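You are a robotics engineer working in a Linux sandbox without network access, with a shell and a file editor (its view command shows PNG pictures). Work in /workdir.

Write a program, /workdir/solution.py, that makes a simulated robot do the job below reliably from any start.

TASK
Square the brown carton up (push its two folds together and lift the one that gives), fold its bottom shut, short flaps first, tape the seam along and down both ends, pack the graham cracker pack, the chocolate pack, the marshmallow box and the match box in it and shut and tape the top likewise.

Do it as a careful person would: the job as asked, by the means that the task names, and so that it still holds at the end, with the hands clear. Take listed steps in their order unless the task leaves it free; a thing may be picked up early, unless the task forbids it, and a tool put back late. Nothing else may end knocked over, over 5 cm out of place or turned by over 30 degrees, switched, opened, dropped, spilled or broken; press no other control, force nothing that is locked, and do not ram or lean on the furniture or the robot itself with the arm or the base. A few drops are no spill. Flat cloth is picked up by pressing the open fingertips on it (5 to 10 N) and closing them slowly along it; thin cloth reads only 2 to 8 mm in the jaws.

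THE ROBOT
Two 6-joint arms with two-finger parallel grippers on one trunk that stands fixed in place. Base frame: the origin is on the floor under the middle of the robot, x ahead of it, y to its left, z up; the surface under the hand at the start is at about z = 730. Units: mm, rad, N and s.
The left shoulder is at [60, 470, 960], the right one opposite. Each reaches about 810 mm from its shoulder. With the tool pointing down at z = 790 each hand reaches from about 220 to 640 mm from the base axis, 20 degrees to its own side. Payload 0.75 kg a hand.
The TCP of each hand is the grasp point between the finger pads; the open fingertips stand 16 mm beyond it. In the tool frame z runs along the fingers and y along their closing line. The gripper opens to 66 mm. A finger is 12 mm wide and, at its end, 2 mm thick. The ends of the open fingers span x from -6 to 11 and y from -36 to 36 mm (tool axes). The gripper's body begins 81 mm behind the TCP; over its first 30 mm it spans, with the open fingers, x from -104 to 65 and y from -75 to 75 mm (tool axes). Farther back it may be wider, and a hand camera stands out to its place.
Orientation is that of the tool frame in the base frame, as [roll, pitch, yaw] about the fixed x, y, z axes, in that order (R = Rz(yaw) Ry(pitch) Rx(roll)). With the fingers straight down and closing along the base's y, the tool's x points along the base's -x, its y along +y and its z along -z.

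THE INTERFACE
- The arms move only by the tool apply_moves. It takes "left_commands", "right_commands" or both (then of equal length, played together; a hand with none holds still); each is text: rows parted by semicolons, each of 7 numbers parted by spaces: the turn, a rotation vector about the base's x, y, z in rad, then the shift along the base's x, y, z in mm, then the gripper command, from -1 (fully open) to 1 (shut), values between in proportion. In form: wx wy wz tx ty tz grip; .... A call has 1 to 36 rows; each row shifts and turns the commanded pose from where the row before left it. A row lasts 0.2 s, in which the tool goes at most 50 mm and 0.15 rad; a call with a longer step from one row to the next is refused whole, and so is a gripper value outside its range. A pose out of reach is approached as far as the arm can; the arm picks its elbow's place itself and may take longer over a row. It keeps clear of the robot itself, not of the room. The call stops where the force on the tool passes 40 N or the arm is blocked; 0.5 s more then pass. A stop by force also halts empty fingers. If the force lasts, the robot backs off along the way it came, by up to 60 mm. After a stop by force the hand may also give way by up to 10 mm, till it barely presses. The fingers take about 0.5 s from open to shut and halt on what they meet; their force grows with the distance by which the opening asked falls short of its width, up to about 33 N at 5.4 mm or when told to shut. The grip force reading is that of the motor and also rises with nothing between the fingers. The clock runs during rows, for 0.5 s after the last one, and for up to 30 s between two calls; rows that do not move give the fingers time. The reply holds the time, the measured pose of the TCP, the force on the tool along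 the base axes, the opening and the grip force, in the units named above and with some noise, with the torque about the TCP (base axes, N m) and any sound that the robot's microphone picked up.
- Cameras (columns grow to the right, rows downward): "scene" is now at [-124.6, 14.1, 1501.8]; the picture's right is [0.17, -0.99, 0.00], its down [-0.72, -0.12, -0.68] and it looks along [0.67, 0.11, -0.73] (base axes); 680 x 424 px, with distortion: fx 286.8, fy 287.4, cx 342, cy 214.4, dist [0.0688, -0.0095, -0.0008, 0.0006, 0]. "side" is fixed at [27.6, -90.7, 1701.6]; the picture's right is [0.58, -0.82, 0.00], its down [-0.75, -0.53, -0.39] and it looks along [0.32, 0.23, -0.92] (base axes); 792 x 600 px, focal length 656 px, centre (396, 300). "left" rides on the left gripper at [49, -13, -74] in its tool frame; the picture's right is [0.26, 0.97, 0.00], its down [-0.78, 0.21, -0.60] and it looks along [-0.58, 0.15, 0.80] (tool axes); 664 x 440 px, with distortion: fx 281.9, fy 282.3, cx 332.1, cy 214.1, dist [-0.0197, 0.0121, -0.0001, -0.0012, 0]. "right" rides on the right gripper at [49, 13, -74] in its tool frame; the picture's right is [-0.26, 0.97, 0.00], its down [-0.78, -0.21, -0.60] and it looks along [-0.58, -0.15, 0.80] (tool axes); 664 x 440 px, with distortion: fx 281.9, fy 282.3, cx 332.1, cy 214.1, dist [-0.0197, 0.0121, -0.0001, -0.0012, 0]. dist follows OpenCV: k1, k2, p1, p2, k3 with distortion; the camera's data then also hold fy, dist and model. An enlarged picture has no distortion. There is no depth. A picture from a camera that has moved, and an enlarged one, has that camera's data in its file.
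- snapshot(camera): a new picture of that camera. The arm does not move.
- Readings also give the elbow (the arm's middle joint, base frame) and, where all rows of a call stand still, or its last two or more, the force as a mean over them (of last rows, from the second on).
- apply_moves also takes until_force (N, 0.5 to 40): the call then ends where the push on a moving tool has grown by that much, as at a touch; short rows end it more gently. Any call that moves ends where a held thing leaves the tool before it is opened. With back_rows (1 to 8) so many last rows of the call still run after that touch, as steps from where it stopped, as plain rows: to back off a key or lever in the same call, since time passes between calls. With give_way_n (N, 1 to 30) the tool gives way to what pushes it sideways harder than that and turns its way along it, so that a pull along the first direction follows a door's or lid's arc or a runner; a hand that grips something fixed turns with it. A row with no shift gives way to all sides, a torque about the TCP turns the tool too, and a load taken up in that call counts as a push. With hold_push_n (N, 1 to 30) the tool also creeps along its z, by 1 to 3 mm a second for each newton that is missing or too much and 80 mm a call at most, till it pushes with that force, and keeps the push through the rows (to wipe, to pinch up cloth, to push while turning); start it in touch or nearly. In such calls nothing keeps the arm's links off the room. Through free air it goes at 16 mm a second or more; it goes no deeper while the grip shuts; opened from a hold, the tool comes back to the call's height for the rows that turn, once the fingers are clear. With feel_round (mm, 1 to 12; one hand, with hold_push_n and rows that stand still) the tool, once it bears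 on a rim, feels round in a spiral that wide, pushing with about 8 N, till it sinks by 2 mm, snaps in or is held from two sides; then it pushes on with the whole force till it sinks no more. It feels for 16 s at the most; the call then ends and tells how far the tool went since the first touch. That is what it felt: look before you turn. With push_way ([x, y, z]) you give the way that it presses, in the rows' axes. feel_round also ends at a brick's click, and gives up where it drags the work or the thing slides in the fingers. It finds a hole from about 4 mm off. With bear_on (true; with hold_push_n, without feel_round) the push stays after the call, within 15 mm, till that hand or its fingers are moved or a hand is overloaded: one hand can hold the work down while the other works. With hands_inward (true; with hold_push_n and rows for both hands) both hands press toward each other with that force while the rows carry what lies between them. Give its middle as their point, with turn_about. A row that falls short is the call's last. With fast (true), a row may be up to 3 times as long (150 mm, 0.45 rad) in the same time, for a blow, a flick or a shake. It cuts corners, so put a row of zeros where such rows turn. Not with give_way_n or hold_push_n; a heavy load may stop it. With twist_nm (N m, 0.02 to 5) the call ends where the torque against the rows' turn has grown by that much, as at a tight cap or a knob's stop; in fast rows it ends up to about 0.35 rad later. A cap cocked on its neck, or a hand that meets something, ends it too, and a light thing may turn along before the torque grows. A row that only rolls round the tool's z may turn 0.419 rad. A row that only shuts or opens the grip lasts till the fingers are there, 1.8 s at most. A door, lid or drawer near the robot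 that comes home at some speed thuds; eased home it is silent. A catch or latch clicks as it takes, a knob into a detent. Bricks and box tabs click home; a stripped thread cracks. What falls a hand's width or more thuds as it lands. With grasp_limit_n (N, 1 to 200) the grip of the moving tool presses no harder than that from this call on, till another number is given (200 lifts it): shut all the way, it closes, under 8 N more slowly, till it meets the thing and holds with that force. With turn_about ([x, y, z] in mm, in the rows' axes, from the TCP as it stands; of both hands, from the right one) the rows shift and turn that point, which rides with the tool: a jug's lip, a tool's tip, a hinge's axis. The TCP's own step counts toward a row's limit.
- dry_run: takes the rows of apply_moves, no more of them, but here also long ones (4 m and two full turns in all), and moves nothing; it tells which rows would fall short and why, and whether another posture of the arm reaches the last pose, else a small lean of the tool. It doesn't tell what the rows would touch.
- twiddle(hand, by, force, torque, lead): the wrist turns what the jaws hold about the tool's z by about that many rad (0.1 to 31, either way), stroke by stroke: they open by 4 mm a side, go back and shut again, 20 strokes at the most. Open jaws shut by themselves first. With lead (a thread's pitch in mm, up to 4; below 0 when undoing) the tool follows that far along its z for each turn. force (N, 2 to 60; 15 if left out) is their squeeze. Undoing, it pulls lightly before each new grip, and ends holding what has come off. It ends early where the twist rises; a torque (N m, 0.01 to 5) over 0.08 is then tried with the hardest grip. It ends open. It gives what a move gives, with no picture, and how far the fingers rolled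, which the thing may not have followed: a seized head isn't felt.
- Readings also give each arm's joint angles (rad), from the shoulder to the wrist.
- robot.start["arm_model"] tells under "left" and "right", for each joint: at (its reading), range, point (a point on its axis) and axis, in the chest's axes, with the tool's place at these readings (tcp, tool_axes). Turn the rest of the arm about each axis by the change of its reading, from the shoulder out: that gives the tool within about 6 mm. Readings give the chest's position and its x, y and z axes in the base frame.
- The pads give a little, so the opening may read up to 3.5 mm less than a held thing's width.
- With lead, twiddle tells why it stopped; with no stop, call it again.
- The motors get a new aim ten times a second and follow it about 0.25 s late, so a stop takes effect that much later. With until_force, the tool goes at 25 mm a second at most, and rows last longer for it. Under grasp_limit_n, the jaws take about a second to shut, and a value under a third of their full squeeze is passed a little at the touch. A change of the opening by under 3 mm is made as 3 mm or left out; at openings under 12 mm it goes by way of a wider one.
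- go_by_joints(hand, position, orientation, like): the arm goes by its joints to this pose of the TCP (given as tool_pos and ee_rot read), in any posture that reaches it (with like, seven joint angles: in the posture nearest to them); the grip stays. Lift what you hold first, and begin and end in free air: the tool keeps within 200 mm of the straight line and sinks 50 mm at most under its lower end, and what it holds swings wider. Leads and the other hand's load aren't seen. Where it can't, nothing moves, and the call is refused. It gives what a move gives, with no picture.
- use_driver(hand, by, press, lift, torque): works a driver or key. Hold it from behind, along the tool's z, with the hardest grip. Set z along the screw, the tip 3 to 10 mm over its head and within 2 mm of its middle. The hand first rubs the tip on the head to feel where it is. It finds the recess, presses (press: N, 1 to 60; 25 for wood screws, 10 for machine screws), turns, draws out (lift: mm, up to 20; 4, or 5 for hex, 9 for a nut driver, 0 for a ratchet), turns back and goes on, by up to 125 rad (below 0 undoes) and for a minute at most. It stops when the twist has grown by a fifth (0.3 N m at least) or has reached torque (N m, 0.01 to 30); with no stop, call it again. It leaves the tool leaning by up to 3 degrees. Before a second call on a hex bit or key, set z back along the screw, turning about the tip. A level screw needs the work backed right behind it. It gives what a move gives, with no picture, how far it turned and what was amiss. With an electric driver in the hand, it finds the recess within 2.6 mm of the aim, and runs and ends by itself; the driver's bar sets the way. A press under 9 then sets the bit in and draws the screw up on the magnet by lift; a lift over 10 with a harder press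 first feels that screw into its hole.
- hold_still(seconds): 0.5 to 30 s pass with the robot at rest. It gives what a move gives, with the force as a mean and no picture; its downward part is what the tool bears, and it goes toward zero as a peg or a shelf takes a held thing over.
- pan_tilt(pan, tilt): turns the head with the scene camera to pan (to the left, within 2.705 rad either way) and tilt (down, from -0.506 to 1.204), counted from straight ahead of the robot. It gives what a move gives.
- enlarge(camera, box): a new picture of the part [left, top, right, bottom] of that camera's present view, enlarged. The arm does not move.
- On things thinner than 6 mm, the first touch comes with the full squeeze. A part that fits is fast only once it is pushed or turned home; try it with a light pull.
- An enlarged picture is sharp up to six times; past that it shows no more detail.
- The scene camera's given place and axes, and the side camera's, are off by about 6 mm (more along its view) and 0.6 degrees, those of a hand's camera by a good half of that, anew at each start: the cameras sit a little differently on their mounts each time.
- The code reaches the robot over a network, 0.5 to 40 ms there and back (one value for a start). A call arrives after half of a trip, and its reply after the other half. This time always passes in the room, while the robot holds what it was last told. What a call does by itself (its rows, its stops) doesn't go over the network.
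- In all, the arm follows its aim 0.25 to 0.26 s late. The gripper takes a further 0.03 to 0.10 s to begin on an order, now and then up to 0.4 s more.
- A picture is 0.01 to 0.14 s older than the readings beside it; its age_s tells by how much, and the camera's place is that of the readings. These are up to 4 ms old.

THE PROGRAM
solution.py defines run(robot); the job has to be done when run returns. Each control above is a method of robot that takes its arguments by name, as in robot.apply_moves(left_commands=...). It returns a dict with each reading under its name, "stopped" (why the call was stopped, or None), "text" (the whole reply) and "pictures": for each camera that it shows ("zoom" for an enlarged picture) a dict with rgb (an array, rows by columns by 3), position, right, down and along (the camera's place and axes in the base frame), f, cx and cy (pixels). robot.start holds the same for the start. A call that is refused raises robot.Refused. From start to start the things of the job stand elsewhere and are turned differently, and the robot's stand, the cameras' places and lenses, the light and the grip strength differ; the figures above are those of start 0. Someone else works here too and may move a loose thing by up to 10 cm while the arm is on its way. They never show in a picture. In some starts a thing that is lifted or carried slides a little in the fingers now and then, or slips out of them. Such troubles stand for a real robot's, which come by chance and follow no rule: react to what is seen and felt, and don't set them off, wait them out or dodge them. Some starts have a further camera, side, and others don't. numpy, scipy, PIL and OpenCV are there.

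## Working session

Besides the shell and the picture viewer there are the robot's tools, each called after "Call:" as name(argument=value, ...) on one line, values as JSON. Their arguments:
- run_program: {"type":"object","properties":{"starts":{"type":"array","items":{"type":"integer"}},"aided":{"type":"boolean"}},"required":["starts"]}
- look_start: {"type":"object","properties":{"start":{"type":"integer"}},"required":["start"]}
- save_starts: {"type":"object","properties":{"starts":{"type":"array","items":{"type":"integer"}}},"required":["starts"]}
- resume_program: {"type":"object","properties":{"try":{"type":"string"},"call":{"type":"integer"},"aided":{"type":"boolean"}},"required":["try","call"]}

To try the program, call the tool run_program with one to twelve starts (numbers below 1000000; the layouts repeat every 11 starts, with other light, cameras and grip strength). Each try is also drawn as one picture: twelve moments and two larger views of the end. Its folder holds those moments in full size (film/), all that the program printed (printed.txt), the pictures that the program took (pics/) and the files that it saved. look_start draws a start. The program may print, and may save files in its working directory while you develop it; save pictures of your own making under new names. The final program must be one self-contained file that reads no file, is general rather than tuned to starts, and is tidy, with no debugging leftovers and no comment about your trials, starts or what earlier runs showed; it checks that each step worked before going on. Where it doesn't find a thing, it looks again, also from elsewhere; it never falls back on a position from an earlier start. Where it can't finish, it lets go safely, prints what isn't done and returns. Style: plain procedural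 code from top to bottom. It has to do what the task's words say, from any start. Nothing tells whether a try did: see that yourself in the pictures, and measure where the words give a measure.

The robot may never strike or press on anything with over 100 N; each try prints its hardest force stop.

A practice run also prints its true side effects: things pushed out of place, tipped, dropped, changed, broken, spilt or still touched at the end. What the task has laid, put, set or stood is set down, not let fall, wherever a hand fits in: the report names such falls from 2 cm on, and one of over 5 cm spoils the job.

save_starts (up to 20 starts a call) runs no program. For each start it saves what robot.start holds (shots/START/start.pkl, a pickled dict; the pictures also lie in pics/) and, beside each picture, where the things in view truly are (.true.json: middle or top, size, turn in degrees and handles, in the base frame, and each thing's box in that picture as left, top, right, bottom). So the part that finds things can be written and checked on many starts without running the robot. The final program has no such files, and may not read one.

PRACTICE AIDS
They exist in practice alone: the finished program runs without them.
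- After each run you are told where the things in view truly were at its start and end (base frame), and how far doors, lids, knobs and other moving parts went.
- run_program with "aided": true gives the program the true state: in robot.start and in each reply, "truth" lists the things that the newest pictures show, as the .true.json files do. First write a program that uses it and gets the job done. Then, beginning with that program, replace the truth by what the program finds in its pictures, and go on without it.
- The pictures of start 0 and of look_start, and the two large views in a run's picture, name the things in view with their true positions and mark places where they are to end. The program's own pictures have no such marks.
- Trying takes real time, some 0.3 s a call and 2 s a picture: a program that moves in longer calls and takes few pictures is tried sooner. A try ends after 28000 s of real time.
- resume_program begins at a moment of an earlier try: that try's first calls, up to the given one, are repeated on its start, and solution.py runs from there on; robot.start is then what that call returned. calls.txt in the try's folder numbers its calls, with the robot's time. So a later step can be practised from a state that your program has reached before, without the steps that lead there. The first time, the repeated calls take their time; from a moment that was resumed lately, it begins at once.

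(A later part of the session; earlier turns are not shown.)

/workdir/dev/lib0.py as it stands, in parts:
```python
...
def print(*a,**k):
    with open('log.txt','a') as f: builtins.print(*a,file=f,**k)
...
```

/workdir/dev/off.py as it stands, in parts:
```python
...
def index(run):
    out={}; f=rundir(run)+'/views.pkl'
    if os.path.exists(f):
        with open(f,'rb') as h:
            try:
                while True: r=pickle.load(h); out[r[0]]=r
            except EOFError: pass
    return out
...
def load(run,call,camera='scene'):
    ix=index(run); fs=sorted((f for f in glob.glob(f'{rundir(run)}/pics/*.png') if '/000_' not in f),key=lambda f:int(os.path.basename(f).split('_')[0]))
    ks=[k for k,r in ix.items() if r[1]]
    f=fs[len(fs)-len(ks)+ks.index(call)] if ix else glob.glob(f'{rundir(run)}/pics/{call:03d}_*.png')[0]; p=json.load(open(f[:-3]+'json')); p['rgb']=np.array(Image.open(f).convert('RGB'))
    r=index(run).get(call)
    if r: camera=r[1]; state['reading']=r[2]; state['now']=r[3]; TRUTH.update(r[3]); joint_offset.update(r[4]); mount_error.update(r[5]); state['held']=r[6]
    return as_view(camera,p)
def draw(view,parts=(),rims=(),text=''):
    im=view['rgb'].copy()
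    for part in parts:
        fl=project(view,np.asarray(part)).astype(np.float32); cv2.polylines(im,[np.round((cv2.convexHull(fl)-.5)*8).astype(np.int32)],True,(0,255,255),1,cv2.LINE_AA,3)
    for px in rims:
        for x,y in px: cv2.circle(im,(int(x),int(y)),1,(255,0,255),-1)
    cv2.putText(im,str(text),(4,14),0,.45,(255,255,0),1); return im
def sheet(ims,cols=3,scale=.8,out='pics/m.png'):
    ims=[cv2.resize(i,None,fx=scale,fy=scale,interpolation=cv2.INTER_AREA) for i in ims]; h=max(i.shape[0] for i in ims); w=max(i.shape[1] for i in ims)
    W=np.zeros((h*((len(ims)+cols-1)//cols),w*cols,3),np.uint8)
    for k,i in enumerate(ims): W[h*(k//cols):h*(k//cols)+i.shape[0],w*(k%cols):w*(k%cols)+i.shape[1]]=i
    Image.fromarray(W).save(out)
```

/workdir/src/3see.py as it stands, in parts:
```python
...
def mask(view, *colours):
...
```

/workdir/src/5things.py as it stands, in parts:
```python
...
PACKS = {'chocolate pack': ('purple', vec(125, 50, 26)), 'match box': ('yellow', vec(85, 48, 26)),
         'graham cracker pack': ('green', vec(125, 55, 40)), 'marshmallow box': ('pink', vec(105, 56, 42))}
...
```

```bash
cd /workdir && grep -h "lies" runs/103_*/log.txt | awk '{print $3,$(NF-5)}' | sort | awk '{a[$1]=a[$1]" "$2} END{for(k in a) print k,a[k]}'; grep -h "in hand" runs/103_*/log.txt | awk '{printf "%s/%s ",$3,$4}'; echo; grep -h -B1 "slipped from" runs/103_*/log.txt | cut -c1-120; grep -n -B8 -A3 "did not get to" runs/103_start53/log.txt | cut -c1-190; sed -n '/== insist(square)/,/== insist(stand_up)/p' runs/103_start52/log.txt | cut -c1-190
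```

```text
chocolate  16 21 21 22 29 43 49 50 52 53 55 59
marshmallow  79 80 84 84 84 85 85 89 93 94 95 97
match  83 83 84 87 89 89 89 91 91 91 92 92
graham  33 36 37 37 38 39 40 40 41 44 65 77
-3.3/-2.1 -0.8/-0.4 -4.5/-0.9 0.8/-0.5 0.1/-1.0 3.8/-1.0 -6.5/0.8 -0.3/0.4 -2.3/-1.9 3.1/0.2 0.2/0.1 -1.5/-1.3 -0.4/-0.4 -2.3/0.3 -1.4/-1.1 0.4/0.2 -0.4/0.7 -0.6/0.3 0.3/-1.4 1.1/0.3 -2.1/-1.0 -8.4/-5.4 1.5/-1.6 -4.7/-1.7 3.4/0.0 -1.5/0.6 -0.1/0.8 6.1/4.6 4.7/-0.3 0.1/-1.3 -7.9/-2.2 4.9/3.7 1.9/0.6 -3.2/-1.8 1.3/-0.5 1.2/-0.2 0.3/-0.8 9.4/5.3 -0.6/2.1 1.4/-1.5 0.8/0.1 -0.1/-0.7 6.2/2.8 -0.6/-0.9 1.1/-0.1 -0.9/0.5 0.2/0.0 -2.2/-0.6 -0.5/-1.0 1.0/0.5 -0.5/-0.3 -4.8/-2.1 0.2/-0.7 -0.5/-1.1 1.3/7.1 1.0/0.4 3.9/8.9 1.5/-0.2 14.2/-2.4 -5.4/-1.3 4.4/0.4 -2.7/1.1 0.9/1.0 1.8/0.2 2.3/-0.8 
   STOP stopped in row 5 (left hand): the held thing left the tool; the commanded pose is now the measured one [[-0.12, 
   TROUBLE Trouble('the chocolate pack slipped from the fingers') need:118 < carry:973 < stow:1742
--
   STOP stopped in row 1 (left hand): the held thing left the tool; the commanded pose is now the measured one [[-0.03, 
   TROUBLE Trouble('the marshmallow box slipped from the fingers') need:118 < carry:973 < relay:993 < fetch:1006
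--
   STOP stopped in row 6 (left hand): the held thing left the tool; the commanded pose is now the measured one [[-0.36, 
   TROUBLE Trouble('the graham cracker pack slipped from the fingers') need:118 < carry:973 < stow:1742
--
   STOP stopped in row 5 (left hand): the held thing left the tool; the commanded pose is now the measured one [[-0.41, 
   TROUBLE Trouble('the marshmallow box slipped from the fingers') need:118 < carry:973 < stow:1742
150-   marshmallow box [543.2 264.9 117.7] ([545.0, 270.0, 751.0], -63.0, 0)
151-   box scene [374.2  -7.5   0.4] [0.6 0.5 0.2] [199, 199] 420 1 true [375.  -2.] 1 
152-   locate left pink [543.8 270.5 116.6] [0.3 0.3 0.5] 213 [65.  1.  0.]
153-   locate left pink [543.6 270.2 116.4] [0.2 0.2 0.4] 188 [91.  1.  0.]
154-   took l tip[542.9 274.7 756.8] err[ 2.9 -2.7  3.8] F[ 5. -2.  0.] gap54.9
155-   pose [543.6 270.2 116.4] ([545.0, 270.0, 751.0], -63.0, 0) 90 1.0
156-   box scene [374.3  -5.5   0.1] [0.5 0.6 0.2] [212, 212] 424 1 true [375.  -2.] 1 bbf=90 fbf=90 ftf=-55 lbf=90 lw=90 rbf=90 rw=90
157-   in hand 14.2 -2.4 [126, 126, 49, 125, 129, 105] ([544.0, 272.0, 915.0], -63.0, 4)
158:   TROUBLE Trouble('the marshmallow box did not get to its place') carry:976 < stow:1742
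159-   T trouble C[374, 80, 782] yaw1 tilt90 ftf=-55 fbf=90 rbf=90 bbf=90 lbf=90 lw=90
160-   locate scene pink [543.8 264.8 117.6] [1.  1.  1.5] 124 [89.  0.  0.]
161-   marshmallow box [543.8 264.8 117.6] ([545.0, 270.0, 751.0], -62.0, 0)
== insist(square) call 89 t 156.0
   flat [323.9 124.3 -67.6] [326.9 125.6 -68.   -1.    0. ]
   on it l tip[336.2  88.2 737.6] err[-1.1 -3.7  7.6] F[-7. 11. 18.] gap0.0 r tip[ 448.8 -174.3  741.4] err[1.2 1.9 7.4] F[-6. -6. 13.] gap0.0
   dragged l tip[384.2  16.8 738.7] err[ 4.5 -3.8 12.7] F[ 6. -7.  2.] gap0.0 r tip[ 387.7 -269.9  741.9] err[10.7  7.3 11.9] F[7. 6. 6.] gap0.0
   flat [390.6  55.4 -88.4] [390.   54.9 -88.   -1.    0. ]
   table l tip[391.8  72.2 740.8] err[ 1.8 -4.2  2.8] F[-0. -0.  1.] gap0.0 r tip[ 403.4 -319.4  743.7] err[2.6 1.2 5.7] F[-14.  -9.  25.] gap65.5
   folds l tip[391.3  73.7 737.5] err[ 1.2 -2.7 -0.5] F[-2.  2.  5.] gap0.0 r tip[ 403.5 -265.5  752.8] err[ 4.3 -4.9 -0.8] F[-4. -9.  5.] gap66.1
   height 9.2 span 369.3
   24 l tip[390.9  65.8 738.8] err[0.6 0.4 0.8] F[ 5. -4. -2.] gap0.0 r tip[ 402.4 -238.   806.8] err[-0.4  0.9  0.2] F[-0. -0. -4.] gap66.1
   span -31.1
   90 l tip[388.5  71.9 742.6] err[-1.7  0.5  1.2] F[ 1. -2. -1.] gap0.0 r tip[ 397.7 -105.2  889.5] err[-1.5  0.4 -0.7] F[-4. -3. -0.] gap66.1
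   135 l tip[386.  248.2 959.7] err[0.5 1.9 1.7] F[ 0. -0. -2.] gap0.0 r tip[394.7   7.  852.4] err[-1.5  0.   0.1] F[-4. -4.  1.] gap66.1
   tube [391.   98.7 -88.   46.9] [1.2 1.1 0.6 1.2] 66 249 true [390.  105.9 -88.   -1.    0. ]
   TROUBLE Trouble('the carton does not stay square') need:118 < square:1127
   T trouble C[394, -9, 732] yaw-88 tilt0
   flat [391.5 105.4 -88.7] [390.  105.9 -88.   -1.    0. ]
   on it l tip[392.5  67.8 739.8] err[ 0.3 -2.6  7.8] F[-3.  3.  9.] gap0.0 r tip[ 397.1 -217.7  740.8] err[-1.7  1.8  6.8] F[-10.  -9.  18.] gap0.0
   dragged l tip[384.2  15.5 739.2] err[ 4.6 -2.9 11.2] F[ 6. -6.  1.] gap0.0 r tip[ 386.3 -269.9  741.6] err[ 7.9  7.2 11.6] F[6. 5. 5.] gap0.0
   flat [383.   55.4 -88.8] [382.   55.9 -88.   -1.    0. ]
   table l tip[384.9  74.7 729.8] err[ 2.4 -1.7  5.8] F[-7.  7. 11.] gap0.0 r tip[ 394.  -318.9  743.9] err[2.9 1.6 4. ] F[-8. -3. 12.] gap65.9
   folds l tip[386.5  73.5 729.7] err[ 3.9 -2.9  5.7] F[-4.  6. 10.] gap0.0 r tip[ 394.4 -293.7  754.1] err[ 4.  -5.6  0.2] F[-4. -8.  4.] gap66.1
   height 10.2 span 397.4
   24 l tip[390.2  73.2 729.6] err[7.4 7.8 5.6] F[-0. 11.  6.] gap0.0 r tip[ 401.1 -282.3  807.4] err[  7.3 -15.2  -0.5] F[ -1. -17.   1.] gap66.1
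   span -6.5
   90 l tip[386.7  76.3 730.5] err[4.  4.9 3.1] F[1. 6. 6.] gap0.0 r tip[ 394.  -131.5  907.4] err[ 3.1  2.3 15.8] F[-3. -4. 16.] gap65.2
   135 l tip[378.5 247.1 945.9] err[-0.4  0.7  1.9] F[ 1.  0. -1.] gap0.0 r tip[388.8 -19.9 861.1] err[0.3 1.2 7.5] F[-6. -8.  8.] gap65.9
   tube [385.2  67.1 -88.4  92.1] [1.1 2.2 0.4 0.8] 90 216 true [384.   67.9 -88.   -1.    0. ]
== insist(stand_up) call 233 t 388.5
```

```bash
cd /workdir && for r in 098_start16 101_start16 098_start27 101_start27 101_start38 103_start49; do echo $r $(grep calibrated runs/$r/log.txt | cut -c1-220); done; grep -B6 -A3 "STOP" runs/103_start53/log.txt runs/103_start49/log.txt | cut -d/ -f3- | cut -c1-210; python3 - <<'EOF'
exec(open('/workdir/dev/off.py').read())
for d in sorted(glob.glob('runs/10[13]_*')):
    ix=index(d[5:]); F=[r[2]['right_grasp_force'] for r in ix.values() if 18<r[2]['right_finger_gap']<25]
    print(d[5:],np.round(np.median(F),1),end='; ')
EOF
echo; grep -h "^   table" runs/10[13]_*/log.txt | sed -E 's/.*l tip\[([^]]*)\] err\[([^]]*)\] F\[([^]]*)\].*r tip\[([^]]*)\] err\[([^]]*)\] F\[([^]]*)\].*/\1 \2 \3 \4 \5 \6/' | awk '{printf "L%s/%s/%s R%s/%s/%s; ",$3,$6,$9,$12,$15,$18}'
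```

```text
098_start16 calibrated 21 2135 flat [397.5 143.6 -80.1] offsets [-0.9 0.4 -0.3 1.7 0.3 1.4 0.2 0.2 -0.3 -3.4 2.6 -1. ] scene [ 2.8 2.2 -8.5] [-0.4 0.6 0.1]
101_start16 calibrated 21 2203 flat [397.5 143.2 -80.3] offsets [-1. 0.5 -0.4 1.7 0.2 1.5 0.2 0.3 -0.3 -3.4 2.7 -1. ] scene [ 2.8 2.4 -6.7] [-0.4 0.6 0. ]
098_start27 calibrated 21 2271 flat [396.1 141. -80.2] offsets [-1. 0.4 -0.2 1.8 0.1 1.2 0.4 0.4 -0.1 -3.6 2.7 -0.9] scene [ 0.8 2.4 -8.6] [-0.4 0.1 0.1]
101_start27 calibrated 21 2212 flat [396.1 140.4 -80.1] offsets [-1. 0.5 -0.3 1.8 0.1 1. 0.3 0.4 -0. -3.6 2.6 -1. ] scene [ 0.7 2.2 -7.1] [-0.4 0.1 0.1]
101_start38 calibrated 21 2329 flat [395.6 140.6 -80.3] offsets [-1.3 0.7 -0.5 2. 0.1 1.1 0.3 0.4 -0.1 -3.4 2.7 -0.8] scene [2.1 1.5 1.6] [-0.4 0.5 0. ]
103_start49 calibrated 21 2141 flat [397.3 141.7 -80. ] offsets [-1. 0.5 -0.5 1.8 0.2 1.1 0.2 0.4 -0.3 -3.6 2.7 -1. ] scene [ 1.5 2.6 -3.4] [-0.5 0.4 0.3]
log.txt-   graham cracker pack [296.4 309.8  78.5] ([296.0, 313.0, 750.0], 79.0, 0)
log.txt-   locate scene pink [543.6 263.  118.8] [1.1 0.9 1.6] 173 [78.  0.  0.]
log.txt-   marshmallow box [543.6 263.  118.8] ([545.0, 270.0, 751.0], -63.0, 0)
log.txt-== insist(square) call 124 t 193.1
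log.txt-   flat [342.3 123.3 -93.9] [344.  128.8 -93.   -1.    0. ]
log.txt-   on it l tip[339.2  87.1 740.6] err[-0.7 -1.3  6.6] F[-5.  8. 15.] gap0.0 r tip[ 319.  -198.9  740.3] err[-1.4  2.   6.3] F[ -8. -10.  21.] gap0.0
log.txt:   STOP stopped in row 4 (right hand): the force on the tool passed its limit at 40 N (the readings are from after the stop); the commanded pose is now the measured one [[-0.89, 0.67, 1.66, -0.18, 0.67,
log.txt-   dragged l tip[346.6  81.1 742.3] err[ 0.7 -0.3  1.2] F[-2.  3. -1.] gap0.0 r tip[ 324.2 -198.2  741. ] err[-0.3  0.3  0.1] F[-1. -0. -1.] gap0.0
log.txt-   flat [345.1 126.2 -92.7] [347.  128.9 -92.   -1.    0. ]
log.txt-   on it l tip[344.7  90.5 740.4] err[ 1.2 -0.7  6.4] F[-6. 11. 19.] gap0.0 r tip[ 328.5 -197.4  740.4] err[-1.2  1.1  6.4] F[-10. -10.  21.] gap0.0
--
log.txt-== tape_seam call 238 t 432.2
log.txt-   locate scene red [ 476.7 -446.9   57.3] [0.4 0.5 0.3] 360 [91.  1.  0.]
log.txt-   locate right red [ 468.3 -452.8   55.9] [0.3 0.3 0.2] 376 [75.  1.  0.]
log.txt-   locate right red [ 469.9 -452.6   55.6] [0.3 0.2 0.2] 281 [76.  1.  0.]
log.txt-   took r tip[ 451.6 -512.   745.6] err[0.8 0.3 0.6] F[ 4. -2. -0.] gap21.8
log.txt-   gun [ 469.9 -452.6   55.6] ([478.0, -446.0, 759.0], 56.0, 0)
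log.txt:   STOP ["right hand out of reach, approached as far as the arm can: row 12 (row 12: the arm can't take that pose from this posture; short by 5.0 mm and 0.017 rad)"] [[0.03, -0.04, 1.92, -1.24, 0.02, 0.
log.txt-   swung -3.0 score 63
log.txt-   box scene [ 372.1 -121.7  -10.8] [0.7 0.6 0.3] [116, 116] 455 0 true [ 376. -117.] -10 bbf=90 fbf=90 ftf=-3 lbf=90 lw=89 rbf=90 rw=89
log.txt-    sighted read 120 14 40 p80 true None tq 0.22 gap 21.8
--
log.txt-   30 l tip[427.8 -66.9 885.7] err[2.5 3.  0.3] F[-5.  9.  1.] gap0.0 r tip[ 409.1 -167.4  883.4] err[ 2.4 -2.7 -2. ] F[-6. -6.  2.] gap0.0
log.txt-   90 l tip[ 421.2 -100.2  844. ] err[ 1.4 -2.1 10.9] F[-4.  6.  6.] gap0.0 r tip[ 416.7 -132.7  841.2] err[4.5 3.7 8.1] F[-4. -2.  8.] gap0.0
log.txt-   held l tip[ 358.  -110.9  840.1] err[ 0.9 -5.2 20.6] F[-2.  6. 16.] gap66.0
log.txt-   T held C[417, -30, 782] yaw-11 tilt90 ltf=90 ftf=90 btf=90 lw=89 lbf=90 rtf=90 fbf=90 bbf=90 rbf=90
log.txt-== tape_seam(*[]) call 938 t 1569.1
log.txt-   locate scene red [ 481.1 -446.2   57.6] [0.5 0.5 0.4] 353 [89.  2.  0.]
log.txt:   STOP ["right hand out of reach, approached as far as the arm can: row 25 (row 25: the arm can't take that pose from this posture; short by 19.0 mm and 0.087 rad)"] [[-0.38, 0.02, 2.03, -1.44, 0.06, -
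log.txt-   locate right red [ 471.8 -452.8   56. ] [0.3 0.3 0.2] 375 [72.  2.  0.]
log.txt-   locate right red [ 473.9 -451.7   55.9] [0.3 0.2 0.2] 302 [78.  1.  0.]
log.txt-   took r tip[ 454.8 -510.6  745.7] err[-0.3  0.8  0.7] F[ 5. -4. -0.] gap21.8
--
log.txt-    top read 49 2 18 p74 true 49 8 11 p75 tq -0.11 gap 21.8 rip, rip, rip
log.txt-   box scene [ 401.3 -112.4  -10.6] [0.6 0.4 0.3] [176, 176] 415 1 true [ 402. -110.] -11 bbf=90 btf=90 fbf=90 ftf=90 ltf=90 lw=89 rtf=90 rw=89
log.txt-    top read -116 0 14 p63 true -100 11 11 p60 tq -0.49 gap 22.3 rip, rip, rip, rip, rip rip, rip, rip
log.txt-   holding l tip[ 432.3 -125.8  841.3] err[ 1.5 -7.9 23.8] F[-4.  5. 12.] gap66.0
log.txt-    press 5 read -127 3 -5 p28 true None tq 1.10 gap 23.3
log.txt-    down read -125 5 -43 p28 true -131 22 -67 p35 tq 1.08 gap 23.8
log.txt:   STOP stopped in row 28 (right hand): the force on the tool passed its limit at 40 N (the readings are from after the stop); the commanded pose is now the measured one [[-0.59, 0.7, 2.08, -1.78, -1.02
log.txt-   box scene [ 401.3 -112.4  -10.7] [0.8 0.5 0.4] [147, 147] 418 1 true [ 402. -110.] -11 btf=90
log.txt-   tape [83 82 77 77 82 86 81 84 83 81 84 84 81 83 81 81 81 79 80 76 78 78 78 80 84 79 84 79 86 80 81 86 83 81 84 76 81 77 78 77 79 81 78 81 75 77 74 75 75 77 74 76 73 71 73 70 74]
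log.txt-   tape [16  2  3  3  2  2  7  5  9  9 12]
--
log.txt-   gun [ 475.1 -449.1   55.7] ([485.0, -441.0, 759.0], 55.0, 0)
log.txt-   swung -3.8 score 43
log.txt-   box scene [ 405.6 -119.    -9.2] [0.7 0.6 0.3] [145, 145] 433 1 true [ 406. -116.] -10 bbf=90 btf=90 fbf=90 ftf=90 lbf=90 ltf=90 lw=89 rtf=90
log.txt-    sighted read 123 20 39 p80 true None tq 0.26 gap 21.8
log.txt-    press 7 read 106 -0 -55 p83 true None tq -0.75 gap 23.3 rip
log.txt-    up read 99 -2 -11 p83 true 131 -5 -10 p75 tq -0.93 gap 24.2 snap, rip, rip
log.txt:   STOP stopped in row 4 (right hand): the arm was blocked; the commanded pose is now the measured one [[0.46, 0.58, 1.03, 0.51, 1.16, -1.11]]
log.txt-   swung -11.2 score 25
log.txt-   box scene [ 405.9 -119.1   -9.2] [0.7 0.6 0.3] [135, 135] 437 1 true [ 406. -116.] -10 bbf=90 btf=90 fbf=90 ftf=90 lbf=90 ltf=90 lw=89 rtf=90
log.txt-    sighted read 123 7 -58 p87 true None tq -0.34 gap 21.8 snap
101_start16 32.9; 101_start19 32.9; 101_start22 33.0; 101_start24 33.0; 101_start26 33.0; 101_start27 22.9; 101_start34 29.1; 101_start35 23.0; 101_start36 32.9; 101_start38 33.1; 101_start39 33.0; 101_start43 26.9; 103_start34 29.0; 103_start44 28.9; 103_start45 29.2; 103_start46 33.2; 103_start47 25.1; 103_start48 32.9; 103_start49 21.0; 103_start50 28.0; 103_start51 30.9; 103_start52 32.9; 103_start53 33.0; 103_start54 32.9; 
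L729.6/5.6/9. R744./4.1/13.; L730.1/4.1/9. R744.5/4.6/18.; L729./5./10. R744.9/5./18.; L729.3/5.3/9. R744.5/4.6/18.; L728.4/4.4/8. R745.5/5.5/20.; L729.2/5.2/9. R742.6/4.6/18.; L728.4/4.4/9. R745.2/5.3/25.; L727.9/5.9/12. R743.7/5.7/25.; L729.3/5.3/8. R742.9/5./20.; L728.3/4.3/5. R742.7/4.7/15.; L728.7/4.7/10. R743.9/4./14.; L729.3/5.3/8. R743.5/5.5/27.; L728.3/4.3/5. R744.4/4.4/20.; L728.6/4.6/9. R744.2/4.3/24.; L728.2/4.2/7. R747.3/5.4/21.; L729.7/5.7/8. R744.3/4.4/16.; L730.7/4.7/6. R743.7/5.7/15.; L730.2/4.2/7. R743.5/5.6/27.; L729.8/5.8/11. R743./5.1/16.; L730.3/4.3/6. R743.5/5.5/20.; L727.6/5.6/12. R743.9/4./17.; L740.8/2.8/1. R743.7/5.7/25.; L729.8/5.8/11. R743.9/4./12.; L732.6/4.6/10. R742.4/4.4/16.; L730.5/4.5/6. R744.1/4.1/18.; 
```

```bash
cd /workdir && cat > /tmp/a.py <<'EOF'
exec(open('/workdir/dev/off.py').read())
ims=[]
for d in sorted(glob.glob('runs/103_*')):
    for l in open(d+'/log.txt'):
        if l.startswith('   lies'):
            w=l.split(); call=int(w[1]); s=int(l.split('(')[0].split()[-1])
            if w[2]=='chocolate' and s<30 or w[2]=='graham' and s<37 or w[2]=='match' and s==92 and len(ims)<5:
                v=load(d[5:],call); ims.append(draw(v,text=f"{d[-2:]} {s} lvl{v['level']:.2f}"))
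                c=PACKS[[n for n in PACKS if n.startswith(w[2])][0]][0]
                im=v['rgb'].copy(); im[mask(v,c)>0]=(255,0,0); ims.append(im)
sheet(ims[:16],4,.42)
EOF
python3 /tmp/a.py
```

```text
(no output)
```

View /workdir/pics/m.png

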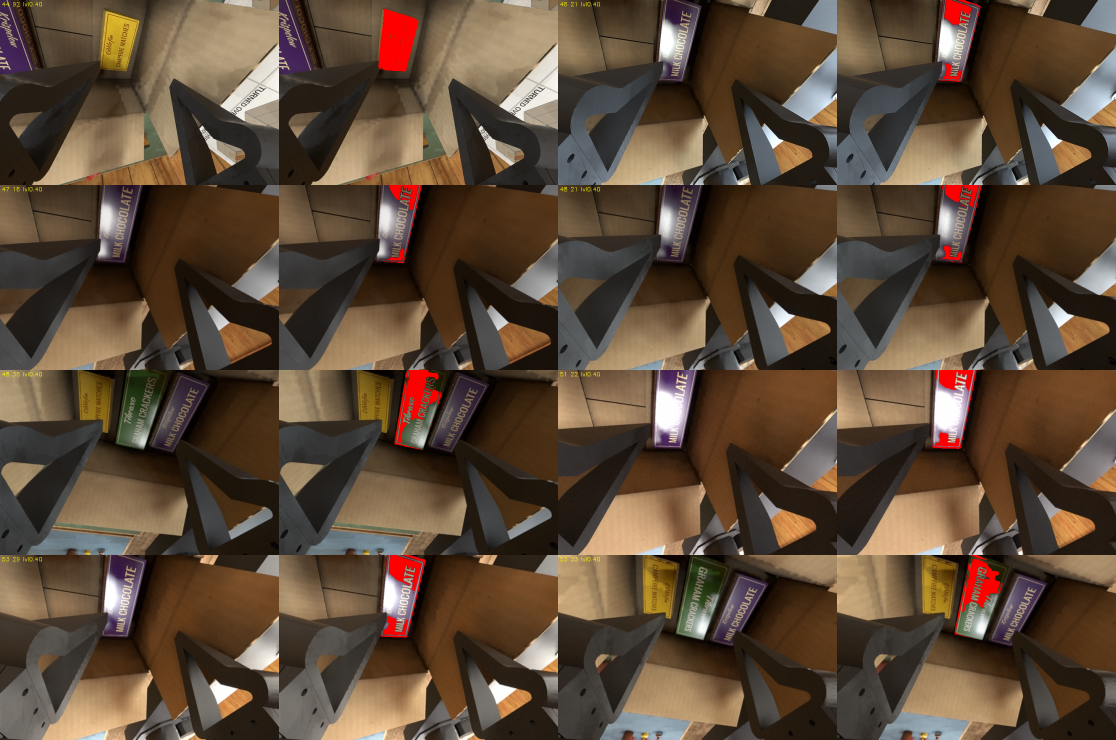

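```bash
cd /workdir; ls; wc -l src/*
```

```text
__pycache__
dev
pics
runs
shots
solution.py
src
start0
  102 src/1kin.py
  314 src/2core.py
  238 src/3see.py
  116 src/4survey.py
  246 src/5things.py
  161 src/6square.py
  195 src/7flaps.py
  216 src/8atape.py
  112 src/8bturn.py
   83 src/8cpack.py
   27 src/8drun.py
   76 src/9dev.py
 1886 total
```

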